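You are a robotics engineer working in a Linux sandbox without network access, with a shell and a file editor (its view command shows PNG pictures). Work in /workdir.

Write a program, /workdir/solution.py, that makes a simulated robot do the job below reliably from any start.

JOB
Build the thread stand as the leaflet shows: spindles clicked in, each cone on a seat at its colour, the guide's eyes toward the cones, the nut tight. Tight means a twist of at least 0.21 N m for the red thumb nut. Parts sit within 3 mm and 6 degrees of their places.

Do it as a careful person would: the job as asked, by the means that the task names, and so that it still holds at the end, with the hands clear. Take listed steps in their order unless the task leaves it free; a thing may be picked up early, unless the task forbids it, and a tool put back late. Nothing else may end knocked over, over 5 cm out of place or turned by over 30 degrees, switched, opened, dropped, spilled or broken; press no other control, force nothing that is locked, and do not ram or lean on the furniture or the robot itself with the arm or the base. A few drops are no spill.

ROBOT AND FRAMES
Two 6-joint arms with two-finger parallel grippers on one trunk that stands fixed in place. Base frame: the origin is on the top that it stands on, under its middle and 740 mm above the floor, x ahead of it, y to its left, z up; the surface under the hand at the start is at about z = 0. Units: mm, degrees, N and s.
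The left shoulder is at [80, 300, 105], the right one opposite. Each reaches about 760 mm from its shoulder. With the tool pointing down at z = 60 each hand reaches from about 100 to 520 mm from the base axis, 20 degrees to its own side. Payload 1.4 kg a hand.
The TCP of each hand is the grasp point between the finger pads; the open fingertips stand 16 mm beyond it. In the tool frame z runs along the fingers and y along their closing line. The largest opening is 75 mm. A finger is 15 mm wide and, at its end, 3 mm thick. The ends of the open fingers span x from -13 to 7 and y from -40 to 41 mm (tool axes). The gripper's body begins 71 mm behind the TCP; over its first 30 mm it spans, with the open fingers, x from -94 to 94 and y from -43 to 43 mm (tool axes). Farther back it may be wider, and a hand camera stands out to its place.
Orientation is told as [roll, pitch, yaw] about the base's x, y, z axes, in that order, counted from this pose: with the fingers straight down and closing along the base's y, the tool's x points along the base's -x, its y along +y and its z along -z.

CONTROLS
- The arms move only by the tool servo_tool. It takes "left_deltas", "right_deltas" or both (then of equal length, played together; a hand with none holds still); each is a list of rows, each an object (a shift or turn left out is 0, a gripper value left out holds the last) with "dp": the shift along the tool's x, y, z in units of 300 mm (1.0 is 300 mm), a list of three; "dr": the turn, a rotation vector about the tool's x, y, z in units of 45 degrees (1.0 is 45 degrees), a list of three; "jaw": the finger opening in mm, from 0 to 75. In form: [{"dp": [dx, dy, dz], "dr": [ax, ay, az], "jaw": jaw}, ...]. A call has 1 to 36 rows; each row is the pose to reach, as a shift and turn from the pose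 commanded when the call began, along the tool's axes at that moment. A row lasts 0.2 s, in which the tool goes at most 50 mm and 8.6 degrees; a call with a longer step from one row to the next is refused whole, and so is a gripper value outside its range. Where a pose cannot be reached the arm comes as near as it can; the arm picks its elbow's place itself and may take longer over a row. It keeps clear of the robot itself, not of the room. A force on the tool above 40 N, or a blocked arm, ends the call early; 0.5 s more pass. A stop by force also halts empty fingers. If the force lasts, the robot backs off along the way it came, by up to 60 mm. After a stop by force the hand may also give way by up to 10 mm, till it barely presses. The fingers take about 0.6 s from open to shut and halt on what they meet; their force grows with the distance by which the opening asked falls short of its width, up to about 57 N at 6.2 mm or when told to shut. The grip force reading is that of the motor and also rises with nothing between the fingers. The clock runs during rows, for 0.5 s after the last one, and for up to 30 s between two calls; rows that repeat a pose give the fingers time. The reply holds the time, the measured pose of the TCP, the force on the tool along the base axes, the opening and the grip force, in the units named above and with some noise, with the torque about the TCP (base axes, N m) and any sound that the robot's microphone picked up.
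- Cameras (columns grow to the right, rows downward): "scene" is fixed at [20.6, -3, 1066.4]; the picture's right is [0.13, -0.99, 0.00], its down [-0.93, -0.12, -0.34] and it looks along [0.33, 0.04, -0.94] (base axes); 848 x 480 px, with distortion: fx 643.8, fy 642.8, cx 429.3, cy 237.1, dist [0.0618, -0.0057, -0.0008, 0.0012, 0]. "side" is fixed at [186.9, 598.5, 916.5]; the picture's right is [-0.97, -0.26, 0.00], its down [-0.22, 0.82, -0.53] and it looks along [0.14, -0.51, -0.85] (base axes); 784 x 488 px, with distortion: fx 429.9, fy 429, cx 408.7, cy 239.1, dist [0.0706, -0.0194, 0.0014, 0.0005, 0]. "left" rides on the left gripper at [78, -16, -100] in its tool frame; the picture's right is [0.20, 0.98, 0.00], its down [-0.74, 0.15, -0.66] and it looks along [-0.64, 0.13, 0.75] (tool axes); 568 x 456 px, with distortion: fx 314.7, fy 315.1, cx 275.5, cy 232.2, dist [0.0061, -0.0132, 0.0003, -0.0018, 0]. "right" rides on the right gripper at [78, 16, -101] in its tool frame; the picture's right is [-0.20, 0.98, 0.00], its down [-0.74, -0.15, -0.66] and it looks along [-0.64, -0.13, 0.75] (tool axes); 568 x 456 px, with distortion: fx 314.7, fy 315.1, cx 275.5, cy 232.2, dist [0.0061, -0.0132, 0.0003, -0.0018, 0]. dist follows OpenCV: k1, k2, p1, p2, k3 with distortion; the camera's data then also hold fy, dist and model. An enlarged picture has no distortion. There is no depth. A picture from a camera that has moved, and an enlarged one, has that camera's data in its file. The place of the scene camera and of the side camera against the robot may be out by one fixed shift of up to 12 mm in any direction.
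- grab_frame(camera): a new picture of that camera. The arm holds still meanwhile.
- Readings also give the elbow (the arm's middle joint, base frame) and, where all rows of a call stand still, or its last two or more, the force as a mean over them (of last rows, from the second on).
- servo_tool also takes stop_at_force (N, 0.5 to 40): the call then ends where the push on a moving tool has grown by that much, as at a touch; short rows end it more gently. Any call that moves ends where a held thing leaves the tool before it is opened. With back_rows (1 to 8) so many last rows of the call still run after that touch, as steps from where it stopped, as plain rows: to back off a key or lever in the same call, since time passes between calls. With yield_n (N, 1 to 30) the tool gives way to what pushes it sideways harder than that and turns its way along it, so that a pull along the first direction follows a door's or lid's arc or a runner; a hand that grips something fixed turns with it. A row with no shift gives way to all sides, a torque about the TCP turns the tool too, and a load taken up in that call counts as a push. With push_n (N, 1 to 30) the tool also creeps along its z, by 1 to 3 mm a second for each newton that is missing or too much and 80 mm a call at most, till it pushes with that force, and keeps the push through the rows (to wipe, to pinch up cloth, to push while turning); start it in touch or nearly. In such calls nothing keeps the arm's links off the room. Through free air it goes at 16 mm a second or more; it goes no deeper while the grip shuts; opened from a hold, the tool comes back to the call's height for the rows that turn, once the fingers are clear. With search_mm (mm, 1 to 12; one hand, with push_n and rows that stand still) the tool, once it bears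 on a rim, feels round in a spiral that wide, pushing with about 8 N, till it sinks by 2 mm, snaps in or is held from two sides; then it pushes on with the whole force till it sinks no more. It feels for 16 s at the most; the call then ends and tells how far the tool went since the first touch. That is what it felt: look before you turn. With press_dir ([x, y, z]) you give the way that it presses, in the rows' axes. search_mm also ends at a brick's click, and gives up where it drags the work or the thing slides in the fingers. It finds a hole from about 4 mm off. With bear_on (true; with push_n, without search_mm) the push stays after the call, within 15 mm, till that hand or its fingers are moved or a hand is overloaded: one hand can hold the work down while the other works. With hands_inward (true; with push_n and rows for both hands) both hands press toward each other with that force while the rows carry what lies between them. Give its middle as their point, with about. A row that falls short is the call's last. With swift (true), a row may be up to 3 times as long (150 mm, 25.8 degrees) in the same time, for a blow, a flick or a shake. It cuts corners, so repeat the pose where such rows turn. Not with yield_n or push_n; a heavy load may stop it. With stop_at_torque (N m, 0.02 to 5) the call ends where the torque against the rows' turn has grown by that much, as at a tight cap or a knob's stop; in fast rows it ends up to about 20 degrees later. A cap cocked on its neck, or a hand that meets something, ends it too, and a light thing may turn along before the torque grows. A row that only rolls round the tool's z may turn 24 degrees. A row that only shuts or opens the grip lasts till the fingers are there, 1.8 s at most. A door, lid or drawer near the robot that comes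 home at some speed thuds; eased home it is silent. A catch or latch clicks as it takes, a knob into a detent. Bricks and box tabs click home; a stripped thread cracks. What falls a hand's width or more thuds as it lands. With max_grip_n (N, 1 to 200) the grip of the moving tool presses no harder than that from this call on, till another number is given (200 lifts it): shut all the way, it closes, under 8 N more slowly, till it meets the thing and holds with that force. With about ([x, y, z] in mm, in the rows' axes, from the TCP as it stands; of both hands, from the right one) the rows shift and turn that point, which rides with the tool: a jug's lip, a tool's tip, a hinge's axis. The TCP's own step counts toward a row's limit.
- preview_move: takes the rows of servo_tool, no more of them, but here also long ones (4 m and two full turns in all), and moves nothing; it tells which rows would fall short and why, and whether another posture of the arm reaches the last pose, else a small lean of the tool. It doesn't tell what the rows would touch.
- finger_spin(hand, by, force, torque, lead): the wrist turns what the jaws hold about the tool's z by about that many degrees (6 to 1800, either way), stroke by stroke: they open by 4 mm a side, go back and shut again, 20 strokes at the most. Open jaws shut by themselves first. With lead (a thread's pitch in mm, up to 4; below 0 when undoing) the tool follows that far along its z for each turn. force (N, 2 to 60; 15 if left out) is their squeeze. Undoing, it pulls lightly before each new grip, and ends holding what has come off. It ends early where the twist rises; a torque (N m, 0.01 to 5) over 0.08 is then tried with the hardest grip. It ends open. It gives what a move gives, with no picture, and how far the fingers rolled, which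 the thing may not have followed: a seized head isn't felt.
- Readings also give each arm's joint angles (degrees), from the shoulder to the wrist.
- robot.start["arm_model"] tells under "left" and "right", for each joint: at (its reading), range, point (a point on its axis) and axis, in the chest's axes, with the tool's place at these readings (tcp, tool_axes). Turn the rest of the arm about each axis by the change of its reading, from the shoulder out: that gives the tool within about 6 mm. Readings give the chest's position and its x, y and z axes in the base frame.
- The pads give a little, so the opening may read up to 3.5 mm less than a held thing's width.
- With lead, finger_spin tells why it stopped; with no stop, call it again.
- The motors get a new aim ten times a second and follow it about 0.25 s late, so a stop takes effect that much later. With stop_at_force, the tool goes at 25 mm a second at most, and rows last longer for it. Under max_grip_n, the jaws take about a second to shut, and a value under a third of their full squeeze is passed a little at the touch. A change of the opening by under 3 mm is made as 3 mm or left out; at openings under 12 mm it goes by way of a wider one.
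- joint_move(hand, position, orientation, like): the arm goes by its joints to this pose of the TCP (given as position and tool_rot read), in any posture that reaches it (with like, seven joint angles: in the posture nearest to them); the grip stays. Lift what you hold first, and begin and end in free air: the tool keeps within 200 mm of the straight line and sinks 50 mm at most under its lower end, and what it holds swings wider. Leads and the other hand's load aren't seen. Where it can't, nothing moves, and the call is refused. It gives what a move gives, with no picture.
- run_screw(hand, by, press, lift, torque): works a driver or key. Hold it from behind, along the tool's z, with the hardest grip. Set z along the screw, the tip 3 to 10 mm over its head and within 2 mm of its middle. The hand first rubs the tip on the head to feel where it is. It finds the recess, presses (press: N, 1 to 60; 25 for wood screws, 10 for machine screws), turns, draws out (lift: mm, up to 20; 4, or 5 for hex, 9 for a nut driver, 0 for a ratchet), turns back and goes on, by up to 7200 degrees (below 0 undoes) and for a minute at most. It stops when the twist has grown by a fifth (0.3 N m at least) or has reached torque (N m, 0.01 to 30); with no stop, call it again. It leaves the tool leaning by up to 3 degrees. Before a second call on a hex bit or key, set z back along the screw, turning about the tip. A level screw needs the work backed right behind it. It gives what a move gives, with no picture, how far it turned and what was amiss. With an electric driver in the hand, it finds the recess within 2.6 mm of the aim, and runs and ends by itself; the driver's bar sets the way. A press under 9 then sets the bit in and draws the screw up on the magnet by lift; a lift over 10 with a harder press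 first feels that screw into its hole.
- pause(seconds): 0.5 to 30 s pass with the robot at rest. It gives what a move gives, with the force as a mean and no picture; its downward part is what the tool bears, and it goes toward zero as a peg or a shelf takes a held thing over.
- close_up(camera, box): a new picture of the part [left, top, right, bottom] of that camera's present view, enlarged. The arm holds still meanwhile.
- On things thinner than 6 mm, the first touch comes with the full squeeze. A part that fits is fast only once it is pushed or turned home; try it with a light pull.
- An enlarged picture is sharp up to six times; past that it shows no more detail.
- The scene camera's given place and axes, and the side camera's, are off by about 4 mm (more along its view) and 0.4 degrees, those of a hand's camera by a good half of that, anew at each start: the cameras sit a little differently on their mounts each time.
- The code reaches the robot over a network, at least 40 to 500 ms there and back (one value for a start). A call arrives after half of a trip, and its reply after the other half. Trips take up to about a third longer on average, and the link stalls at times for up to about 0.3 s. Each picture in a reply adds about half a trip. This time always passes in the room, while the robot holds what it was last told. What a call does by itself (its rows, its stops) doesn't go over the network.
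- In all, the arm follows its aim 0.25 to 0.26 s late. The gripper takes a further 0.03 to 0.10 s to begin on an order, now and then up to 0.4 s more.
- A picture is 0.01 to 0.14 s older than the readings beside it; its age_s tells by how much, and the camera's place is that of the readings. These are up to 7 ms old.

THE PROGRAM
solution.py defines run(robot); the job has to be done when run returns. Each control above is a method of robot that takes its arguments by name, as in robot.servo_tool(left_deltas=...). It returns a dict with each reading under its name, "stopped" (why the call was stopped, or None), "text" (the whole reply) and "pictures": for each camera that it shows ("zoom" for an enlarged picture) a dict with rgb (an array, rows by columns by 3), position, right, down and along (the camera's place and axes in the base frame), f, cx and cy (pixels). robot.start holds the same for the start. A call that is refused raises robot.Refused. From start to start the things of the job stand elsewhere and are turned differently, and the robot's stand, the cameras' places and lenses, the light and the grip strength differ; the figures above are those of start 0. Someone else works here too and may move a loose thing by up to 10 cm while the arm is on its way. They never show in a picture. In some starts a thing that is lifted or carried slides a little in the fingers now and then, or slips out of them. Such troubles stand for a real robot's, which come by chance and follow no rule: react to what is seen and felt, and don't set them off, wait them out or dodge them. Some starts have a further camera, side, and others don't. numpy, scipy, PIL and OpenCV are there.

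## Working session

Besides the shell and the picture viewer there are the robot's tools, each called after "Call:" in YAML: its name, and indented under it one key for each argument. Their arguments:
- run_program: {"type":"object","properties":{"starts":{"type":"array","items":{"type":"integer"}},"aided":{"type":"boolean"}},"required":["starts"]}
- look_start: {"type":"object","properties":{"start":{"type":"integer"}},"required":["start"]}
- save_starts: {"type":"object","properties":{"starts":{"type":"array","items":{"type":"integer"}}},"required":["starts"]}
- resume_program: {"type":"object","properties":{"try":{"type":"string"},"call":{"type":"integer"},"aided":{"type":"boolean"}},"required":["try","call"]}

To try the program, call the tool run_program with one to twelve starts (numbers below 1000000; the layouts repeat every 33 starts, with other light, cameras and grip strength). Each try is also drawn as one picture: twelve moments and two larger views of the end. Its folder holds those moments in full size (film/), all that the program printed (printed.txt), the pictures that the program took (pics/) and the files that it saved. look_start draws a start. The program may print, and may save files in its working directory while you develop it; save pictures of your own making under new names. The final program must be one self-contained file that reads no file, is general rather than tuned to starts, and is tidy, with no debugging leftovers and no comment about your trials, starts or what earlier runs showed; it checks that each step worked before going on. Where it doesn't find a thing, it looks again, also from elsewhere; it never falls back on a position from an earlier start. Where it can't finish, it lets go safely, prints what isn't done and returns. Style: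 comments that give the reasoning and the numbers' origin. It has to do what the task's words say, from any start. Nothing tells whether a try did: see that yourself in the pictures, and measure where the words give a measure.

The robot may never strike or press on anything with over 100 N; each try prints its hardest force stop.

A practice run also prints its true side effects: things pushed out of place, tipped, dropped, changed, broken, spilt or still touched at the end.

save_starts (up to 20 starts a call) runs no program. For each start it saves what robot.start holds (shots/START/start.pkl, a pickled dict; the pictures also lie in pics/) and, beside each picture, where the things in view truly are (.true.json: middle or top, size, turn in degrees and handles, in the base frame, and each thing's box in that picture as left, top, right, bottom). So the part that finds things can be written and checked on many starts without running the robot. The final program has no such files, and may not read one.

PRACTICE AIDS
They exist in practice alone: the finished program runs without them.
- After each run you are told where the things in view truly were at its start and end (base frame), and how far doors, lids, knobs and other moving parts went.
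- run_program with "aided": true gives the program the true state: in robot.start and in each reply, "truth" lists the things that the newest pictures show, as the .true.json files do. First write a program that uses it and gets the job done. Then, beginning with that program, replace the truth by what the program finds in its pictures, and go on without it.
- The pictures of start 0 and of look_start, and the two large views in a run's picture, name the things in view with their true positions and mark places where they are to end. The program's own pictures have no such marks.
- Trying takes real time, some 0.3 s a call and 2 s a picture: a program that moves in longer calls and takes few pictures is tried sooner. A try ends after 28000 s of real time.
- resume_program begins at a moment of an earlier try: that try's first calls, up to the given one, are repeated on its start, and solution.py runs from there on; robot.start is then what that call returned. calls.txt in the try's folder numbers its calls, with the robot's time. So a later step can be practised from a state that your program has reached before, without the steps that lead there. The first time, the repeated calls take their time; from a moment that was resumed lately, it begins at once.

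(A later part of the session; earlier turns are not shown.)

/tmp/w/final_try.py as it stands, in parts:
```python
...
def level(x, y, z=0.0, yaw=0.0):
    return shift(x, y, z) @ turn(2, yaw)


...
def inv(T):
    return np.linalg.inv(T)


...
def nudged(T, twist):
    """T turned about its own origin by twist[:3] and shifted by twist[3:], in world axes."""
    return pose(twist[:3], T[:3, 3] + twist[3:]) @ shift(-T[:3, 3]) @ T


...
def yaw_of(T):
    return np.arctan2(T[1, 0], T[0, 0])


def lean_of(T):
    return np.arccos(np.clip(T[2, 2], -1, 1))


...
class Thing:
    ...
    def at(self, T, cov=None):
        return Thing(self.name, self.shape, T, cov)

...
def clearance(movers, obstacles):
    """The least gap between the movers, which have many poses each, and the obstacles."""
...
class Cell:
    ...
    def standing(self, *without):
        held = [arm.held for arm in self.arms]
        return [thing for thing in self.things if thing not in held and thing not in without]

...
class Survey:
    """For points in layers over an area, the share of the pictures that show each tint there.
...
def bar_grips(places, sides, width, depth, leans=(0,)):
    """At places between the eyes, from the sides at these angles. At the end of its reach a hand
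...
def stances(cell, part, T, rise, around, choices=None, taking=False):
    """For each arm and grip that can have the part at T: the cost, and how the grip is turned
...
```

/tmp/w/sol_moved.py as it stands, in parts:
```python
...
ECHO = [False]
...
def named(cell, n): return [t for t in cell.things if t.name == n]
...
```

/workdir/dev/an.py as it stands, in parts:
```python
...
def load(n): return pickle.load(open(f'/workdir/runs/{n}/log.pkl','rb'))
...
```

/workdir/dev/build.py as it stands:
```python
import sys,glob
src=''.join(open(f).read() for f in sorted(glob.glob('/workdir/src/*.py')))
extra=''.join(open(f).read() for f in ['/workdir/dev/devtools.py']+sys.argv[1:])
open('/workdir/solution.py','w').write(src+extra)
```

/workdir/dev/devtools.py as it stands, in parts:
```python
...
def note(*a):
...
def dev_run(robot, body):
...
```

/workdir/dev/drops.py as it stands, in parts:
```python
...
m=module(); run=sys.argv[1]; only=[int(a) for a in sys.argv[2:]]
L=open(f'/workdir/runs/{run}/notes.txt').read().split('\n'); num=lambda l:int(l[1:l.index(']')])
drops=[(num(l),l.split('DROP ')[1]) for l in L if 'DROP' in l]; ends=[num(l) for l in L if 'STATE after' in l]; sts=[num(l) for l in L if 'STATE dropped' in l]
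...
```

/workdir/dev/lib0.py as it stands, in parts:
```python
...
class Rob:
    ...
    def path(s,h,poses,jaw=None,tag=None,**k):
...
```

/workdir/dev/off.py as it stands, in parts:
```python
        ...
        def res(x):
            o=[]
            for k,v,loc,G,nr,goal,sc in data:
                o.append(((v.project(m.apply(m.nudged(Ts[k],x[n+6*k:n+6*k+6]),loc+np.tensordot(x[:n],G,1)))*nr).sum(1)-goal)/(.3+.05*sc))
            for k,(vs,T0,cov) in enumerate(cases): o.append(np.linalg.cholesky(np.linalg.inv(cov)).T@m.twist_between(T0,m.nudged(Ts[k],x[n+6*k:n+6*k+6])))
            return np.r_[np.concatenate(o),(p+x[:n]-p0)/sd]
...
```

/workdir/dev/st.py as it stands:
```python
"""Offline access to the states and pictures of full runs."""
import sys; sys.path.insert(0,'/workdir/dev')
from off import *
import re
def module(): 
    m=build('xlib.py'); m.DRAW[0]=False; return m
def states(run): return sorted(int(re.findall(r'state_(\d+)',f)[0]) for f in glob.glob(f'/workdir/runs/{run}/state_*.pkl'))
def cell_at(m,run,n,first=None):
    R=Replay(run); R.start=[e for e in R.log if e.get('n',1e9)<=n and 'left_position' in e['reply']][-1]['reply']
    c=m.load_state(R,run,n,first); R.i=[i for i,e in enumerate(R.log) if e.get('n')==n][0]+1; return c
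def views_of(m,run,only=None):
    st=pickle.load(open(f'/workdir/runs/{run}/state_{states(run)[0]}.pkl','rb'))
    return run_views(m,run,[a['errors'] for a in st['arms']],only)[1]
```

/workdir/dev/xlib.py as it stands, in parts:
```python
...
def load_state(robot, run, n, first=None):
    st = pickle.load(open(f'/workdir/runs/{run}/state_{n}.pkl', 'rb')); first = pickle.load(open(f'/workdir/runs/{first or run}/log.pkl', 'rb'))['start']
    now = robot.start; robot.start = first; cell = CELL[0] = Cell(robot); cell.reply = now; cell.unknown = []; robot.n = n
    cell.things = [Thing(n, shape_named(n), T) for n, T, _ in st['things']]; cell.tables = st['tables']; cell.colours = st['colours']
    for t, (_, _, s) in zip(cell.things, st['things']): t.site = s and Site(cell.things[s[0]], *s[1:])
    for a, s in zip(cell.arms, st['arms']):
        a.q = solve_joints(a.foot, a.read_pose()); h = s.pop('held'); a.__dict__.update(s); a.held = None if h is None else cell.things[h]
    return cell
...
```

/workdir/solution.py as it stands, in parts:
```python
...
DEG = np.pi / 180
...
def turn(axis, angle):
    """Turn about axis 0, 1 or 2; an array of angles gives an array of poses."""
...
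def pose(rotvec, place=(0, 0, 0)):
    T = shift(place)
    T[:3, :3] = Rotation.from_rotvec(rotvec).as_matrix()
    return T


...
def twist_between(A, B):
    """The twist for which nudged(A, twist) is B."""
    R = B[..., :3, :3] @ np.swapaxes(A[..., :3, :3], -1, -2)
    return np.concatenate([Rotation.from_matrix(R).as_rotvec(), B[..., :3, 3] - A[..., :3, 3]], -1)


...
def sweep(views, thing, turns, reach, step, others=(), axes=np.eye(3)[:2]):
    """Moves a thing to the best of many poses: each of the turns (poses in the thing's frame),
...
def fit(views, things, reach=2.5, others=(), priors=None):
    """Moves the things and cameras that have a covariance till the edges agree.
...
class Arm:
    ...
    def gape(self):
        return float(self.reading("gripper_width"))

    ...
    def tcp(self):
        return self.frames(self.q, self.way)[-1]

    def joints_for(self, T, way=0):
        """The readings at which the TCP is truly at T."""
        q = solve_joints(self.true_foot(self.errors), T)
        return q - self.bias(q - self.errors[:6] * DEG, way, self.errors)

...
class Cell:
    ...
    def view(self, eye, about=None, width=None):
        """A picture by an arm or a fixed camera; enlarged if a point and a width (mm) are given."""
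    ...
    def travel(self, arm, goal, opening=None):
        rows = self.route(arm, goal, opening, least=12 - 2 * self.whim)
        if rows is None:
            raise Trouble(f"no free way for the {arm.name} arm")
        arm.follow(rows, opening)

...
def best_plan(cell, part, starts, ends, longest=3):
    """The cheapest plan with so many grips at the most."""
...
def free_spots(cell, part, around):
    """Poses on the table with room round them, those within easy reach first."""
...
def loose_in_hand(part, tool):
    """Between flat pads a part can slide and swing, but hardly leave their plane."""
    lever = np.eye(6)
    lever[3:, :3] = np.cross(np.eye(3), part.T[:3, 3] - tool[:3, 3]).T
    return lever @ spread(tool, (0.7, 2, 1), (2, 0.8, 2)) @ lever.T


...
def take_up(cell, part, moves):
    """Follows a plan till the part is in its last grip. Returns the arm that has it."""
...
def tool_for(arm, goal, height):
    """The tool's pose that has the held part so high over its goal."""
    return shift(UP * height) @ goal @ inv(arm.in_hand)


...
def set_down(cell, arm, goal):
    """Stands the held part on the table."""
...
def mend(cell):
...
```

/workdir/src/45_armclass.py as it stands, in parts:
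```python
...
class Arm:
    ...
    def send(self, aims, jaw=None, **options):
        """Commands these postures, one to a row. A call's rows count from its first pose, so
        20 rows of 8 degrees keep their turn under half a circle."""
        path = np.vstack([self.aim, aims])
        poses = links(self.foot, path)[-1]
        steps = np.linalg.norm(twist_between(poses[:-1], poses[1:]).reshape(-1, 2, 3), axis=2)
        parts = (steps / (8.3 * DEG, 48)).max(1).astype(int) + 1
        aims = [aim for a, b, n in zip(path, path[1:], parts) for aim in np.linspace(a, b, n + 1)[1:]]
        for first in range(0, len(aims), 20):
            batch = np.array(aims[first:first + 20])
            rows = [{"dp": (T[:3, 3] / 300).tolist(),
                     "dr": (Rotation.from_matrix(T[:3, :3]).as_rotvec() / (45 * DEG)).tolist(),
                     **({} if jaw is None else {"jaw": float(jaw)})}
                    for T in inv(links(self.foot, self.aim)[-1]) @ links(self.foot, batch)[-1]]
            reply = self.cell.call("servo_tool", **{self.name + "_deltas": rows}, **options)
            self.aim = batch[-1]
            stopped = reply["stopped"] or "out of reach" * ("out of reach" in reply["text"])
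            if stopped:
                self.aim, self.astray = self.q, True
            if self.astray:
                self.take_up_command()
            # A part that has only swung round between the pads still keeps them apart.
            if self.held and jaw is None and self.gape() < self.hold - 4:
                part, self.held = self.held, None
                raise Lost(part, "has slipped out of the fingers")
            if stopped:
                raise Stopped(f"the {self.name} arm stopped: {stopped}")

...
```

```bash
cd /workdir; for f in runs/03[2-9]_*/notes.txt runs/04[01]_*/notes.txt; do grep -H -E "TROUBLE.*slipped" $f | sed -E 's#runs/##; s#/notes.txt##; s/has slipped out of the fingers//' | cut -c1-70; done; echo; echo bar plans; for f in runs/03[6-9]_*/notes.txt runs/04[01]_*/notes.txt; do echo "$(basename $(dirname $f)) $(grep -E 'PLAN (bar|relay bar)|TROUBLE the bar' $f | sed -E 's/^\[[0-9]+\] //; s/PLAN //; s/TROUBLE the bar (.{11}).*/!\1/' | tr '\n' '|' | cut -c1-190)"; done
```

```text
034_start45:[626] TROUBLE the bar  e 1881, in lift
037_start102:[496] TROUBLE the black cone   in lift
037_start52:[621] TROUBLE the bar  e 1945, in lift
038_start134:[614] TROUBLE the bar  ^^^^^^^^^^^^^^^^^^^^^^^^^^^^^^^^^^
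038_start64:[404] TROUBLE the yellow cone  in lift
041_start69:[462] TROUBLE the pink cone  , in lift
041_start72:[575] TROUBLE the bar  e 1959, in lift
041_start93:[645] TROUBLE the bar  e 1959, in lift
041_start93:[691] TROUBLE the bar  e 1959, in lift
041_start96:[481] TROUBLE the teal cone  , in lift

bar plans
036_start66 bar 5.96 [('left', 20, 41)]|
036_start68 bar 8.42 [('left', 20, 25), ('right', 12, 90)]|bar 6.25 [('right', 12, 90)]|bar 7.51 [('right', 12, 90)]|bar 8.14 [('right', 12, 90)]|bar 6.22 [('right', 12, 90), ('left', 12, 90)]|bar 8.19 
036_start70 relay bar 12.18 inf [] None|bar 12.18 [('left', 20, 25), ('right', 12, 90)]|bar 5.95 [('right', 12, 90)]|
036_start77 relay bar 9.93 inf [] None|bar 9.93 [('left', 20, 10), ('right', 12, 90)]|bar 5.02 [('right', 12, 90)]|
036_start79 relay bar 11.60 5.89 ['left'] [300. 150.]|bar 2.02 [('left', 20, 35)]|
036_start88 relay bar 11.62 12.35 ['left', 'right'] [360. 150.]|bar 11.62 [('left', 12, 90), ('right', 20, 35)]|
037_start100 bar 3.18 [('left', 20, 25)]|
037_start101 
037_start102 bar 5.07 [('left', 20, 41)]|
037_start48 relay bar 11.75 8.66 ['left'] [180.  60.]|bar 3.67 [('right', 20, 41)]|
037_start51 relay bar 9.28 5.87 ['left'] [300. 150.]|bar 2.60 [('right', 20, 35)]|
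037_start52 relay bar 14.56 10.39 ['left'] [360. 300.]|bar 3.09 [('left', 20, 41)]|!has slipped|bar 3.53 [('left', 20, 41)]|
037_start53 bar 6.87 [('right', 20, 35)]|
037_start56 relay bar 9.51 4.69 ['left'] [180.  60.]|bar 3.20 [('right', 20, 41)]|
038_start134 relay bar 10.07 4.54 ['left'] [270.  90.]|!has slipped|bar 3.14 [('right', 20, 35)]|
038_start58 bar 3.23 [('left', 20, 41)]|
038_start59 relay bar 16.79 9.26 ['left'] [330. 120.]|bar 2.27 [('right', 20, 25)]|
038_start60 relay bar inf inf [] None|relay bar inf inf [] None|relay bar 18.10 17.66 ['left'] [330. 480.]|bar 18.10 [('left', 20, 35), ('right', 20, 170), ('left', 20, 41)]|
038_start61 bar 5.24 [('right', 20, 25)]|
038_start62 bar 4.04 [('left', 20, 25)]|
038_start63 
038_start64 relay bar 13.74 3.97 ['left'] [330. 120.]|bar 1.96 [('right', 20, 25)]|
038_start65 bar 2.44 [('left', 20, 25)]|
039_start0 
040_start0 
041_start69 bar 5.32 [('left', 20, 41)]|
041_start72 relay bar 10.80 5.54 ['left'] [180.  60.]|!has slipped|relay bar 11.13 6.33 ['left'] [180.  60.]|bar 3.41 [('right', 20, 41)]|
041_start76 bar 5.56 [('left', 20, 25)]|
041_start81 relay bar 11.86 8.75 ['left'] [180.  60.]|bar 3.66 [('right', 20, 41)]|
041_start93 relay bar 12.08 7.11 ['left'] [360. 420.]|bar 3.02 [('left', 20, 41)]|!has slipped|bar 3.17 [('left', 20, 41)]|!has slipped|bar 3.39 [('left', 20, 35)]|
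041_start94 bar 5.56 [('right', 20, 25)]|
041_start96 bar 1.64 [('left', 20, 25)]|
041_start98 bar 2.44 [('left', 20, 25)]|
```

```bash
cd /workdir; awk '/STATE mast/{f=1} f' runs/041_start93/notes.txt | head -60 | grep -v -E "likely|candidate" | cut -c1-200; ls runs/044_start258/pics | grep png | tr '\n' ' ' | tail -c 700
```

```text
[618] STATE mast clock 1436
[618] PLAN relay bar 12.08 7.11 ['left'] [360. 420.]
[622] inspect <bar [521.4 158.8  13.4] lean 3.5 yaw 88.9 sup 0.80/203> rot[-0.02 -0.15  0.01] mm[ 0.02  0.01 -0.01] rot[-0.2  -0.44 -0.02] mm[ 0.39 -0.13  0.42] 202 ov_077.jpg
[624] inspect <bar [521.4 158.8  13.5] lean 3.5 yaw 88.9 sup 0.88/174> rot[ 0.04 -0.03  0.01] mm[ 0.01 -0.01  0.05] rot[-0.18 -0.58 -0.04] mm[ 0.65 -0.03  0.46] 174 ov_078.jpg
[625] at grip rot[-0.07  0.04  0.12] mm[ 0.2  -0.51  0.49]
[626] shut 19.20 60.1 rot[-0.07  0.08  0.12] mm[ 0.08 -0.51  0.29]
[627] lifted 19.30 [-1.4  0.8 -3.2]
[629] lower [3.8  2.39 5.28] [ 0.9 -0.2  3.8]
[630] lower [3.65 2.48 4.85] [1.9 1.8 6.8]
[631] down rot[ 0.76 -0.97 -0.05] mm[3.44 2.81 5.06] [ 0.2 -1.   3.4]
[634] PLAN bar 3.02 [('left', 20, 41)]
[636] inspect <bar [362.7 422.2  -0. ] lean 0.0 yaw 44.9 sup 0.86/205> rot[-0.03 -0.03  0.  ] mm[-0.   -0.01 -0.  ] rot[ 0.02 -0.4   0.18] mm[ 1.62 -0.21  1.77] 206 ov_079.jpg
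[638] inspect <bar [362.7 422.2  -0. ] lean 0.0 yaw 44.9 sup 0.87/186> rot[ 0.06  0.04 -0.01] mm[ 0.03  0.04 -0.01] rot[ 0.09 -0.41  0.18] mm[2.12 0.27 1.35] 187 ov_080.jpg
[642] at grip rot[ 0.18 -0.1  -0.05] mm[ 0.94  0.33 -0.74]
[643] shut 19.10 60.2 rot[ 0.11  0.11 -0.05] mm[ 0.53  0.18 -0.89]
[644]    | stopped in row 7 (left hand): the held thing left the tool; the commanded pose is now the measured one
[645] TROUBLE the bar has slipped out of the fingers e 1959, in lift
    arm.glide(shift(UP * free_length(arm, arm.tcp(), UP, height)) @ arm.tcp(), 12)
    ~~~~~~~~~^^^^^^^^^^^^^^^^^^^^^^^^^^^^^^^^^^^^^^^^^^^^^^^^^^^^^^^^^^^^^^^^^^^^^
  File "solution.py", line 903, in glide
    self.follow(self.line_to(T, pace), jaw)
    ~~~~~~~~~~~^^^^^^^^^^^^^^^^^^^^^^^^^^^^
  File "solution.py", line 886, in follow
    self.send(aims + aims[-1:], jaw, **options)
    ~~~~~~~~~^^^^^^^^^^^^^^^^^^^^^^^^^^^^^^^^^^
  File "solution.py", line 858, in send
    raise Lost(part, "has slipped out of the fingers")
<run_path>.Lost: the bar has slipped out of the fingers

[682] REFOUND <bar [361.5 421.3   1.3] lean 1.6 yaw 45.0 sup 0.73/2342> [ -1.31  -0.44 -41.64] ov_081.jpg
[682] PLAN bar 3.17 [('left', 20, 41)]
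[684] inspect <bar [361.5 421.4   1.2] lean 1.4 yaw 45.0 sup 0.84/195> rot[ 0.12  0.13 -0.  ] mm[ 0.04  0.09 -0.02] rot[0.39 0.54 0.11] mm[-1.24 -0.9   0.36] 193 ov_082.jpg
[686] inspect <bar [361.6 421.5   1.2] lean 1.2 yaw 45.0 sup 0.87/201> rot[ 0.18  0.11 -0.02] mm[ 0.09  0.12 -0.  ] rot[0.64 0.6  0.07] mm[-0.68 -0.19  0.61] 203 ov_083.jpg
[688] at grip rot[-0.01 -0.15 -0.14] mm[ 0.87  0.36 -0.16]
[689] shut 19.10 60.5 rot[ 0.06 -0.07 -0.04] mm[ 0.76  0.71 -0.39]
[690]    | stopped in row 9 (left hand): the held thing left the tool; the commanded pose is now the measured one
[691] TROUBLE the bar has slipped out of the fingers e 1959, in lift
    arm.glide(shift(UP * free_length(arm, arm.tcp(), UP, height)) @ arm.tcp(), 12)
    ~~~~~~~~~^^^^^^^^^^^^^^^^^^^^^^^^^^^^^^^^^^^^^^^^^^^^^^^^^^^^^^^^^^^^^^^^^^^^^
  File "solution.py", line 903, in glide
    self.follow(self.line_to(T, pace), jaw)
    ~~~~~~~~~~~^^^^^^^^^^^^^^^^^^^^^^^^^^^^
  File "solution.py", line 886, in follow
    self.send(aims + aims[-1:], jaw, **options)
    ~~~~~~~~~^^^^^^^^^^^^^^^^^^^^^^^^^^^^^^^^^^
  File "solution.py", line 858, in send
    raise Lost(part, "has slipped out of the fingers")
<run_path>.Lost: the bar has slipped out of the fingers

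[731] REFOUND <bar [361.1 420.4   0.9] lean 1.0 yaw 46.3 sup 0.81/3654> [  1.85  -0.45 -48.5 ] ov_084.jpg
[731] PLAN bar 3.39 [('left', 20, 35)]
[733] inspect <bar [361.1 420.5   0.9] lean 0.9 yaw 46.3 sup 0.89/202> rot[ 0.06  0.07 -0.  ] mm[0.   0.02 0.01] rot[0.39 0.49 0.02] mm[-0.98 -0.58  0.74] 202 ov_085.jpg
om.png 497_zoom.png 503_zoom.png 504_zoom.png 518_zoom.png 521_zoom.png 523_zoom.png 530_zoom.png 531_zoom.png 543_zoom.png 546_zoom.png 548_zoom.png 554_zoom.png 557_zoom.png 558_zoom.png 571_zoom.png 574_zoom.png 576_zoom.png 581_zoom.png 582_zoom.png 595_zoom.png 597_zoom.png 599_zoom.png 604_zoom.png 605_zoom.png 618_zoom.png 624_zoom.png 626_zoom.png 631_zoom.png 632_zoom.png 644_zoom.png 646_zoom.png 648_zoom.png 658_zoom.png 659_zoom.png 670_zoom.png 671_zoom.png 685_zoom.png 692_zoom.png 694_zoom.png 704_left.png 706_left.png 708_left.png 710_left.png 712_left.png 714_left.png 716_left.png 718_left.png 720_left.png 722_left.png 726_right.png 728_right.png 731_right.png 733_right.png 
```

```bash
cd /workdir; cat > /tmp/w/b2.py <<'EOF'
import sys; sys.path.insert(0,'/workdir/dev')
from st import *
import itertools,time
m=module(); np=m.np; m.ECHO[0]=False
runs={}
for f in sorted(glob.glob('/workdir/runs/0[34]*/notes.txt')):
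    run=f.split('/')[-2]; s=re.findall(r'\[(\d+)\] STATE mast',open(f).read())
    if s and int(run[:3])>=34 and os.path.exists(f'/workdir/runs/{run}/state_{s[0]}.pkl') and 'start' in run: runs[int(run.split('start')[1])%33]=(run,int(s[0]))
pickle.dump(runs,open('/tmp/w/maststates.pkl','wb'))
for k in sorted(runs):
    try: c=cell_at(m,*runs[k])
    except Exception as e: print(k,runs[k],'ERR',repr(e)[:60]); continue
    bar=m.named(c,'bar')[0]; rest=m.named(c,'rest'); lf=m.named(c,'leaflet')[0]
    rel=m.inv(rest[0].T)@bar.T if rest else None
    print(k,runs[k][0],bar.T[:3,3].round(),'yaw',round(m.yaw_of(bar.T)/m.DEG),'lean',round(m.lean_of(bar.T)/m.DEG),'rest',rest and rest[0].T[:2,3].round(),'leaf',lf.T[:2,3].round(),round(m.yaw_of(lf.T)/m.DEG))
EOF
python3 /tmp/w/b2.py
```

```text
0 036_start66 [501. 250.  14.] yaw -90 lean 0 rest [500. 252.] leaf [564.  83.] -94
1 037_start100 [538. 129.   0.] yaw -90 lean 0 rest [502. 244.] leaf [ 579. -204.] -91
2 038_start134 [573. 212.   3.] yaw -4 lean 1 rest [501. 148.] leaf [ 605. -135.] -91
3 041_start69 [ 406. -201.    1.] yaw 79 lean 1 rest [502.  48.] leaf [ 595. -102.] -84
4 036_start70 [521.  24.  13.] yaw 92 lean 5 rest [501. 152.] leaf [ 611. -180.] -87
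6 041_start72 [500. 150.  15.] yaw -90 lean 0 rest [500. 151.] leaf [ 549. -204.] -94
9 034_start75 [583. -70.   1.] yaw -91 lean 1 rest [506.  56.] leaf [ 624. -192.] -88
10 041_start76 [498. 431.  13.] yaw 98 lean 3 rest [499. 345.] leaf [609. 267.] -89
11 036_start77 [368. 282.   1.] yaw 1 lean 0 rest [501.  44.] leaf [ 607. -252.] -89
12 034_start45 [ 523. -114.    0.] yaw -93 lean 1 rest [449.  -3.] leaf [ 558. -271.] -90
13 036_start79 [500. 150.  14.] yaw -90 lean 0 rest [502. 143.] leaf [606. -82.] -89
14 034_start113 [547.  96.   1.] yaw -87 lean 1 rest [503.  52.] leaf [ 612. -237.] -90
15 041_start81 [464. 254.   4.] yaw 102 lean 11 rest [500. 156.] leaf [602. -51.] -95
17 034_start50 [432. 140.   1.] yaw 88 lean 1 rest [488.  45.] leaf [ 597. -205.] -91
18 037_start51 [526. 347.  13.] yaw 134 lean 7 rest [500. 245.] leaf [586. -28.] -84
19 037_start52 [522. 123.  10.] yaw 80 lean 4 rest [501. 147.] leaf [614. -90.] -92
20 037_start53 [500. 100.  14.] yaw -90 lean 0 rest [501. 101.] leaf [576. -68.] -92
21 034_start54 [503. 138.   2.] yaw -77 lean 2 rest [448. 204.] leaf [563. -40.] -89
22 036_start88 [547.  77.  10.] yaw -83 lean 87 rest [500.  55.] leaf [ 605. -173.] -94
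23 037_start56 [501. 200.  14.] yaw -90 lean 0 rest [541. 669.] leaf [594.  14.] -82
25 038_start58 [532.  53.  10.] yaw -70 lean 4 rest [499. 255.] leaf [613.  -1.] -90
26 038_start59 [530. 205.  11.] yaw 80 lean 4 rest [501. 253.] leaf [611. -10.] -92
27 041_start93 [521. 159.  13.] yaw 89 lean 3 rest [502. 247.] leaf [596.  57.] -89
28 041_start94 [561. -23.   1.] yaw -89 lean 1 rest [500.  56.] leaf [ 604. -139.] -88
29 038_start62 [508. 396.  13.] yaw -98 lean 0 rest [500. 345.] leaf [569.  72.] -89
30 041_start96 [378. 241.   3.] yaw 14 lean 4 rest [501. 348.] leaf [573.  48.] -92
31 038_start64 [457. 297.   2.] yaw 95 lean 6 rest [499. 146.] leaf [ 611. -114.] -93
32 041_start98 [483. 274.  14.] yaw 88 lean 1 rest [] leaf [580.  95.] -91
```

```bash
cd /workdir; cat > /tmp/w/b3.py <<'EOF'
import sys; sys.path.insert(0,'/workdir/dev')
from st import *
import itertools,time
m=module(); np=m.np; m.ECHO[0]=False
runs=pickle.load(open('/tmp/w/maststates.pkl','rb'))
extra=m.bar_grips((-108,-50,50,108),(0,),20,12,(0,-10,10,-15,15))
def samples(c,bar,n,seed):
    rng=np.random.default_rng(seed); rest=m.named(c,'rest'); T0=bar.T.copy(); out=[]
    while len(out)<n:
        T=m.nudged(T0,np.r_[0,0,rng.normal(0,3)*m.DEG,rng.normal(0,12,2),0])
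        flat=m.level(*T[:2,3],0,m.yaw_of(T))
        if m.clearance([bar.at(flat[None])],rest)[0]>0: T=flat
        if m.clearance([bar.at(T[None])],[t for t in c.standing(bar) if t.name!='rest'])[0]>0: out.append(T)
    return out
if __name__=='__main__':
  for k in sorted(runs)[int(sys.argv[1])::2]:
    c=cell_at(m,*runs[k]); bar=m.named(c,'bar')[0]; c.whim=0.5; res=[]; t0=time.time()
    for T in samples(c,bar,8,k):
        bar.T=T; around=c.standing(bar)
        a=m.stances(c,bar,T,30,around,taking=True); b=m.stances(c,bar,T,30,around,itertools.product(c.arms,extra),True) if len(a)<3 else None
        res.append(f'{len(a)}'+('' if b is None else f'+{len(b)}'))
    print(k,*res,f'{time.time()-t0:.0f}s',flush=True)
EOF
(OMP_NUM_THREADS=1 python3 /tmp/w/b3.py 0 > /tmp/w/o0.txt 2>&1 & OMP_NUM_THREADS=1 python3 /tmp/w/b3.py 1 > /tmp/w/o1.txt 2>&1; wait); sort -n /tmp/w/o0.txt /tmp/w/o1.txt
```

```text
0 0+0 9 43 10 53 8 46 13 9s
1 34 36 35 14 19 16 17 33 6s
2 30 25 29 28 30 29 30 30 5s
3 51 63 52 70 62 63 68 66 11s
4 11 25 22 9 21 28 11 11 7s
6 34 41 37 0+8 41 39 36 0+0 10s
9 4 0+17 0+22 6 0+1 4 0+15 6 6s
10 48 50 0+40 49 0+40 0+19 0+28 46 13s
11 41 44 44 41 44 43 43 43 7s
12 10 0+9 19 21 14 19 19 21 7s
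13 15 38 42 39 39 15 7 37 7s
14 0+18 0+30 26 18 16 0+30 0+18 0+41 10s
15 73 50 34 36 47 46 46 52 9s
17 69 78 77 78 29 20 71 73 10s
18 5 15 22 6 5 18 15 6 6s
19 0+21 0+33 0+6 0+10 0+0 0+17 0+15 0+12 17s
20 36 0+0 15 0+6 15 38 0+22 16 11s
21 26 33 25 32 10 31 24 31 7s
22 5 20 10 12 10 3 15 8 4s
23 42 46 41 41 41 42 43 43 8s
25 28 30 29 24 29 21 31 32 6s
26 43 19 0+29 0+20 0+26 0+22 0+48 0+23 16s
27 0+29 0+38 0+37 4 0+37 0+38 0+40 6 17s
28 22 21 28 17 31 27 24 11 6s
29 41 42 42 43 12 44 40 37 8s
30 46 48 45 48 48 45 48 46 8s
31 70 69 70 67 68 64 75 55 11s
32 54 53 51 57 51 57 58 57 8s
```

```bash
cd /workdir; grep STATE runs/041_start94/notes.txt | head -2; grep STATE runs/041_start93/notes.txt | head -2; cat > dev/x21.py <<'EOF'
def in_hand_check(cell, arm, tag):
    part = arm.held.at(arm.held.T); view = cell.view(arm)
    step = 0.7; ticks = np.arange(-30, 30.1, step)
    sweep([view], part, inv(arm.in_hand) @ turn(1, ticks * DEG) @ arm.in_hand, 6, 1, [], arm.tcp()[:3, [0, 2]].T)
    part.cov = loose_in_hand(part, arm.tcp()); fit([view], [part], 2.5, [])
    note('INHAND', tag, [view], [part], twist_between(arm.held.T, part.T), arm.gape())
    print('INHAND', tag, round(lean_of(part.T) / DEG, 1), (twist_between(arm.held.T, part.T) / ([DEG] * 3 + [1] * 3)).round(1), round(part.support, 2))
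def body(robot):
    cell = load_state(robot, '041_start94', N94)
    bar = named(cell, 'bar')[0]
    for xs in ((-108, 108), (-128, 128), (-128, 128), (-50, 50)):
        try:
            grips = bar_grips(xs, (0,), 20, 12, (0, -10, 10, -15, 15))
            starts = stances(cell, bar, bar.T, 30, cell.standing(bar), itertools.product(cell.arms, grips), True)
            best = (np.inf,)
            for T in itertools.islice(free_spots(cell, bar, cell.standing()), 30):
                there = stances(cell, bar, T, 30, cell.standing(bar), starts)
                p = best_plan(cell, bar, starts, there, 1)
                if p.cost < best[0]: best = (p.cost, p, T)
            _, p, T = best; g = p.moves[0].grip
            print('grip', xs, p.moves[0].arm.name, g.pose[:3, 3].round(), round(np.arccos(-g.pose[2, 2]) / DEG), 'roll', round(lean_of(g.roll) / DEG), T[:2, 3])
            arm = take_up(cell, bar, p.moves)
            in_hand_check(cell, arm, 'lifted')
            cell.travel(arm, arm.joints_for(tool_for(arm, T, 25)))
            in_hand_check(cell, arm, 'carried')
            set_down(cell, arm, T)
        except Trouble as e:
            print('Trouble', e); mend(cell)
def run(robot): dev_run(robot, body)
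EOF
N=$(grep -m1 "STATE ready" runs/041_start94/notes.txt | sed -E 's/\[([0-9]+)\].*/\1/'); echo "N94 = $N" >> dev/x21.py; python3 dev/build.py dev/xlib.py dev/x21.py; tail -2 solution.py
```

```text
[97] STATE ready clock 250
[126] STATE spindle clock 332
[95] STATE ready clock 278
[144] STATE spindle clock 417
def run(robot): dev_run(robot, body)
N94 = 97
```

Call:
resume_program:
  try: "041_start94"
  call: 97

```text
start 94: the program ran to its end; ended at 518 s after 131 calls; force stops 0; side effects: cone guide on the floor; picture: runs/045_start94/film.png
truly, at the start (base frame, mm): thread stand base middle [313.0, -166.0, 20.0], turned 164.0 degrees; grey cone seat middle [249.0, -439.0, 17.0], turned 78.0 degrees; teal thread cone middle [208.0, 194.0, 50.0], turned 41.0 degrees; grey cone seat middle [130.0, -441.0, 17.0], turned 152.0 degrees; pink thread cone middle [325.0, 33.0, 50.0], turned -10.0 degrees; grey cone seat middle [269.0, -636.0, 17.0], turned 1.0 degrees; yellow thread cone middle [236.0, 21.0, 50.0], turned -72.0 degrees; grey cone seat middle [369.0, -387.0, 17.0], turned 80.0 degrees; purple thread cone middle [404.0, 51.0, 50.0], turned 166.0 degrees; grey cone seat middle [387.0, -505.0, 17.0], turned 153.0 degrees; black thread cone middle [95.0, 33.0, 50.0], turned 137.0 degrees; square mast middle [485.0, -615.0, 104.0], turned -90.0 degrees; thread guide bar middle [547.0, -23.0, 6.0], turned -89.0 degrees; steel spindle middle [485.0, -405.0, 57.0], turned 90.0 degrees; steel spindle middle [485.0, -447.0, 57.0], turned 90.0 degrees; steel spindle middle [485.0, -489.0, 57.0], turned 90.0 degrees
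truly, at the end (base frame, mm): thread stand base middle [313.0, -166.0, 20.0], turned 164.0 degrees; grey cone seat middle [249.0, -439.0, 17.0], turned 78.0 degrees; teal thread cone middle [208.0, 194.0, 50.0], turned 41.0 degrees; grey cone seat middle [130.0, -441.0, 17.0], turned 152.0 degrees; pink thread cone middle [325.0, 33.0, 50.0], turned -10.0 degrees; grey cone seat middle [269.0, -636.0, 17.0], turned 1.0 degrees; yellow thread cone middle [236.0, 21.0, 50.0], turned -72.0 degrees; grey cone seat middle [369.0, -387.0, 17.0], turned 80.0 degrees; purple thread cone middle [404.0, 51.0, 50.0], turned 166.0 degrees; grey cone seat middle [387.0, -505.0, 17.0], turned 153.0 degrees; black thread cone middle [95.0, 33.0, 50.0], turned 137.0 degrees; square mast middle [485.0, -615.0, 104.0], turned -90.0 degrees; thread guide bar middle [239.0, 952.0, -734.0], turned -82.0 degrees; steel spindle middle [485.0, -405.0, 57.0], turned 90.0 degrees; steel spindle middle [485.0, -447.0, 57.0], turned 90.0 degrees; steel spindle middle [485.0, -489.0, 57.0], turned 90.0 degrees
grip (-108, 108) left [-110.    0.   18.] 10 roll 10 [390. 300.]
INHAND lifted 8.6 [-0.2  0.1 -0.2  0.3 -0.2 -2.4] 0.73
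INHAND carried 0.9 [ 0.  -0.1 -0.1  0.   0.  -2.6] 0.71
grip (-128, 128) left [126.   0.  18.] 10 roll 0 [300. 510.]
INHAND lifted 0.2 [ 0.2 -0.1 -0.   0.1  0.1 -0.1] 0.85
INHAND carried 0.1 [ 0.1 -0.1 -0.   0.   0.1 -0.3] 0.84
grip (-128, 128) left [126.   0.  18.] 10 roll 0 [390. 300.]
Trouble the bar is not where it was
up
    take_hold(cell, moves[0].arm, part, moves[0].grip)
    ~~~~~~~~~^^^^^^^^^^^^^^^^^^^^^^^^^^^^^^^^^^^^^^^^^
  File "solution.py", line 1958, in take_hold
    drift = sight_standing(cell, arm, part, drift, reach)
  File "solution.py", line 1924, in sight_standing
    raise Lost(part, "is not where it was")
<run_path>.Lost: the bar is not where it was

During handling of the above exception, another exception occurred:

Traceback (most recent call last):
  File "solution.py", line 2824, in dev_run
    try: body(SPY)
         ~~~~^^^^^
  File "solution.py", line 2890, in body
    print('Trouble', e); mend(cell)
                         ~~~~^^^^^^
  File "solution.py", line 2562, in mend
    refind(cell, thing)
    ~~~~~~^^^^^^^^^^^^^
  File "solution.py", line 2522, in refind
    raise Trouble(f"the {thing.name} is nowhere to be seen")
<run_path>.Trouble: the bar is nowhere to be seen

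calls 228 clock 518 real 526 cpu 304
```

View /workdir/runs/045_start94/film.png

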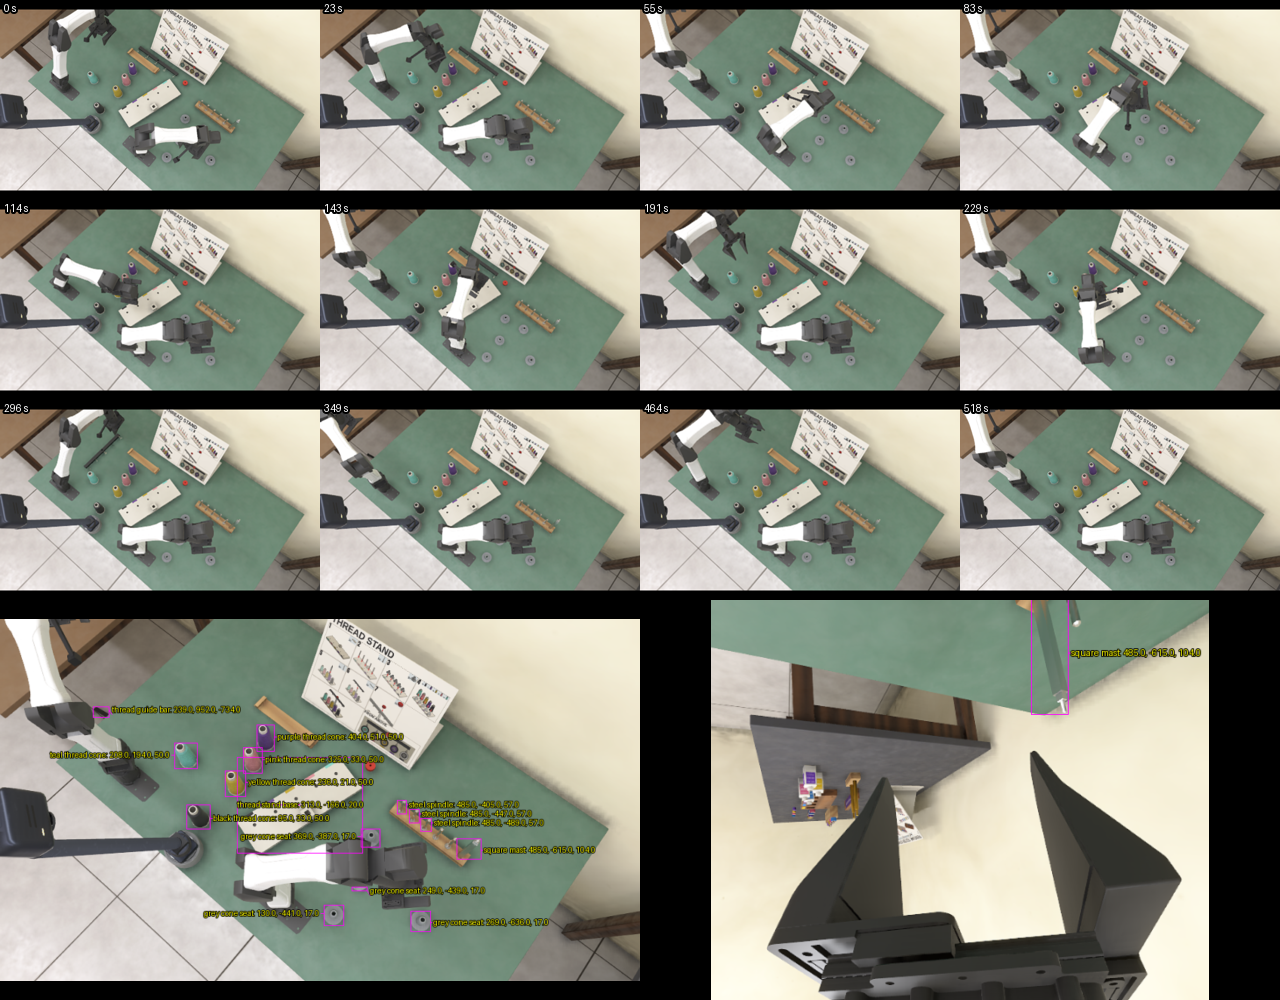

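```bash
cd /workdir; head -40 runs/045_start94/notes.txt | cut -c1-190
```

```text
[100] inspect <bar [560.6 -22.6   0.6] lean 0.6 yaw -89.4 sup 0.91/195> rot[0.05 0.16 0.04] mm[-0.    0.09  0.02] rot[-0.    1.16 -0.02] mm[0.7  1.58 2.23] 220 ov_001.jpg
[102] inspect <bar [560.7 -22.7   0.5] lean 0.4 yaw -89.4 sup 0.82/181> rot[-0.01  0.17  0.  ] mm[ 0.   -0.19 -0.11] rot[-0.01  1.31  0.02] mm[ 1.06 -1.35 -0.28] 183 ov_002.jpg
[105] at grip rot[ 0.45 -0.01  0.08] mm[ 0.11 -0.12 -2.1 ]
[106] shut 19.60 53.8 rot[0.58 0.24 0.07] mm[-0.91  0.29 -1.01]
[107] lifted 19.60 [-8.1  4.4 -2.5]
[108] INHAND lifted <bar [561.  -23.   14.9] lean 8.6 yaw -89.5 sup 0.73/89> rot[-0.2   0.08 -0.16] mm[ 0.34 -0.21 -2.45] 19.60 ov_003.jpg
[111] INHAND carried <bar [386.6 301.   18.9] lean 0.9 yaw -0.1 sup 0.71/87> rot[ 0.   -0.08 -0.1 ] mm[ 0.01  0.04 -2.59] 19.60 ov_004.jpg
[113] lower [0.7  0.4  3.36] [-0.2  1.2  1.5]
[114] down rot[-0.1  -0.05  0.2 ] mm[0.26 0.39 2.92] [0.6 0.1 3.9]
[119] inspect <bar [390.5 300.3   0. ] lean 0.0 yaw 0.1 sup 0.73/93> rot[-0.02  0.02 -0.02] mm[0.01 0.04 0.02] rot[-0.12  0.22 -0.16] mm[-1.12 -1.18  1.28] 93 ov_005.jpg
[121] inspect <bar [390.5 300.2  -0. ] lean 0.0 yaw 0.1 sup 0.82/93> rot[ 0.04 -0.01  0.01] mm[ 0.01 -0.01 -0.04] rot[-0.1   0.17 -0.12] mm[-0.61 -1.26  0.96] 93 ov_006.jpg
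[123] at grip rot[-0.06 -0.15 -0.07] mm[ 0.19  0.06 -0.07]
[124] shut 19.20 54.2 rot[-0.05 -0.1  -0.06] mm[-0.1   0.11 -0.44]
[125] lifted 19.20 [-4.8  0.4 -3. ]
[126] INHAND lifted <bar [391.4 299.1  47.7] lean 0.2 yaw -0.1 sup 0.85/76> rot[ 0.25 -0.06 -0.02] mm[ 0.08  0.06 -0.13] 19.20 ov_007.jpg
[128] INHAND carried <bar [300.5 510.3  18.1] lean 0.1 yaw 44.7 sup 0.84/76> rot[ 0.13 -0.08 -0.05] mm[ 0.02  0.12 -0.29] 19.20 ov_008.jpg
[130] lower [1.21 1.24 3.09] [ 0.6 -0.6  1.2]
[131] down rot[0.05 0.1  0.13] mm[0.55 0.67 1.67] [-2.2 -0.8  1.5]
[133]    | heard: thud, thud, thud
[136] inspect <bar [289.  506.5  -0.6] lean 0.1 yaw 47.7 sup 0.19/16> rot[-0.06  0.08  2.62] mm[-11.5   -4.11  -0.6 ] rot[-0.38  0.01 -0.05] mm[  0.27 -12.09  -3.32] 0 ov_009.jpg
[169] likely <bar [302.9 512.5   2. ] lean 0.3 yaw 45.9 sup 0.05/190> 0.07
[169] likely <bar [302.9 512.5   2. ] lean 0.3 yaw 45.9 sup 0.05/190> 0.07
[169] likely <bar [421.1 662.6   0.8] lean 0.3 yaw 45.7 sup 0.07/196> 0.11
[169] likely <bar [411.8 637.   19.1] lean 0.3 yaw 41.4 sup 0.07/212> 0.11
[169] candidate <bar [ 86.  710.1  30.5] lean 3.3 yaw -57.0 sup 0.12/263> 0.34 0.21
[169] candidate <bar [ 91.5 705.3  26.5] lean 3.8 yaw 122.1 sup 0.12/266> 0.34 0.20
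[169] candidate <bar [ 96.  710.6  62.3] lean 91.3 yaw -59.6 sup 0.19/222> 0.34 0.23
[169] candidate <bar [ 86.  703.5  53.8] lean 84.9 yaw 122.0 sup 0.18/218> 0.34 0.20
[169] candidate <bar [ 77.2 697.2  22.3] lean 89.4 yaw -59.7 sup 0.23/297> 0.34 0.24
[169] candidate <bar [ 96.9 709.   35.4] lean 90.0 yaw 120.4 sup 0.20/285> 0.34 0.25
[169] candidate <bar [170.9 579.   38.8] lean 10.1 yaw 120.4 sup 0.14/405> 0.32 0.22
[169] candidate <bar [177.6 571.8  22.2] lean 8.2 yaw -58.9 sup 0.13/341> 0.32 0.22
[169] candidate <bar [170.5 574.5  60.8] lean 90.0 yaw 125.2 sup 0.15/211> 0.32 0.26
[169] candidate <bar [177.3 577.   61.1] lean 89.7 yaw -58.5 sup 0.17/308> 0.32 0.28
[169] candidate <bar [180.8 583.5  36.9] lean 93.1 yaw 127.1 sup 0.11/216> 0.32 0.27
[169] candidate <bar [169.5 576.3  37.6] lean 89.3 yaw -55.6 sup 0.17/275> 0.32 0.28
[169] candidate <bar [481.3 507.5  28.2] lean 4.5 yaw 98.5 sup 0.09/235> 0.30 0.12
[169] candidate <bar [484.3 501.8  30.1] lean 11.3 yaw -88.0 sup 0.09/247> 0.30 0.12
[169] candidate <bar [478.5 507.7  50.7] lean 89.3 yaw 95.5 sup 0.10/130> 0.30 0.11
[169] candidate <bar [492.6 505.7  44.1] lean 98.4 yaw -82.5 sup 0.10/251> 0.30 0.14
```

```bash
cd /workdir
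cat > /tmp/w/b4.py <<'EOF'
import sys; sys.path.insert(0,'/workdir/dev')
from st import *
m=module(); np=m.np; m.ECHO[0]=False
runs=pickle.load(open('/tmp/w/maststates.pkl','rb'))
out={}
for k in sorted(runs)[int(sys.argv[1])::2]:
    run=runs[k][0]; txt=open(f'/workdir/runs/{run}/notes.txt').read()
    n1=int(re.findall(r'\[(\d+)\] STATE ready',txt)[0]); n0=max(int(x) for x in re.findall(r'\[(\d+)\] model',txt))
    try:
        c=cell_at(m,run,n1); vs=list(views_of(m,run,range(n0+1,n1+1)).values())
    except Exception as e: print(k,'ERR',repr(e)[:80]); continue
    s=m.Survey(vs,c.tables,(150,-720),(520,720))
    bare=(s.shares['table']+s.shares['shade'])[0]; prof=bare.mean(0); ys=s.points[0,0,:,1]
    out[k]=(bare,prof,ys,m.named(c,'rack')[0].T[1,3])
    ok=ys[prof>0.5]
    print(k,run,len(vs),'rack',round(m.named(c,'rack')[0].T[1,3]),'span',ok.min(),ok.max(),'rel',round(ok.max()-m.named(c,'rack')[0].T[1,3]),'beyond',prof[ys>ok.max()+12].max(initial=0).round(2),'inside',prof[(ys<ok.max()-12)&(ys>300)].min(initial=1).round(2),flush=True)
pickle.dump(out,open(f'/tmp/w/bare{sys.argv[1]}.pkl','wb'))
EOF
(OMP_NUM_THREADS=1 python3 /tmp/w/b4.py 0 > /tmp/w/o0.txt 2>&1 & OMP_NUM_THREADS=1 python3 /tmp/w/b4.py 1 > /tmp/w/o1.txt 2>&1; wait); sort -n /tmp/w/o0.txt /tmp/w/o1.txt
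```

```text
0 036_start66 16 rack -309 span -696.0 696.0 rel 1005 beyond 0.0 inside 0.57
1 037_start100 17 rack -313 span -700.0 696.0 rel 1009 beyond 0.01 inside 0.51
2 038_start134 17 rack -411 span -720.0 596.0 rel 1007 beyond 0.0 inside 0.78
3 041_start69 15 rack -512 span -720.0 496.0 rel 1008 beyond 0.0 inside 0.78
4 036_start70 17 rack -411 span -720.0 592.0 rel 1003 beyond 0.0 inside 0.66
6 041_start72 16 rack -412 span -720.0 600.0 rel 1012 beyond 0.0 inside 0.63
9 034_start75 15 rack -504 span -720.0 504.0 rel 1008 beyond 0.0 inside 0.87
10 041_start76 14 rack -212 span -596.0 712.0 rel 924 beyond 0.0 inside 0.47
11 036_start77 15 rack -513 span -720.0 496.0 rel 1009 beyond 0.0 inside 0.92
12 034_start45 47 rack -567 span -720.0 444.0 rel 1011 beyond 0.0 inside 0.94
13 036_start79 17 rack -412 span -720.0 596.0 rel 1008 beyond 0.0 inside 0.66
14 034_start113 15 rack -515 span -720.0 492.0 rel 1007 beyond 0.0 inside 0.77
15 041_start81 17 rack -409 span -720.0 596.0 rel 1005 beyond 0.0 inside 0.73
17 034_start50 15 rack -516 span -720.0 496.0 rel 1012 beyond 0.0 inside 0.9
18 037_start51 16 rack -308 span -696.0 696.0 rel 1004 beyond 0.0 inside 0.57
19 037_start52 16 rack -409 span -720.0 596.0 rel 1005 beyond 0.0 inside 0.71
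20 037_start53 16 rack -462 span -720.0 548.0 rel 1010 beyond 0.0 inside 0.76
21 034_start54 14 rack -354 span -720.0 656.0 rel 1010 beyond 0.0 inside 0.58
22 036_start88 15 rack -513 span -720.0 496.0 rel 1009 beyond 0.0 inside 0.9
23 037_start56 15 rack -361 span -720.0 648.0 rel 1009 beyond 0.0 inside 0.64
25 038_start58 15 rack -313 span -696.0 696.0 rel 1009 beyond 0.0 inside 0.53
26 038_start59 15 rack -308 span -696.0 696.0 rel 1004 beyond 0.0 inside 0.66
27 041_start93 16 rack -312 span -696.0 700.0 rel 1012 beyond 0.0 inside 0.48
28 041_start94 17 rack -512 span -720.0 496.0 rel 1008 beyond 0.0 inside 0.9
29 038_start62 16 rack -212 span -596.0 712.0 rel 924 beyond 0.0 inside 0.51
30 041_start96 15 rack -208 span -596.0 712.0 rel 920 beyond 0.0 inside 0.49
31 038_start64 15 rack -408 span -720.0 596.0 rel 1004 beyond 0.0 inside 0.51
32 041_start98 16 rack -310 span -692.0 696.0 rel 1006 beyond 0.0 inside 0.62
```

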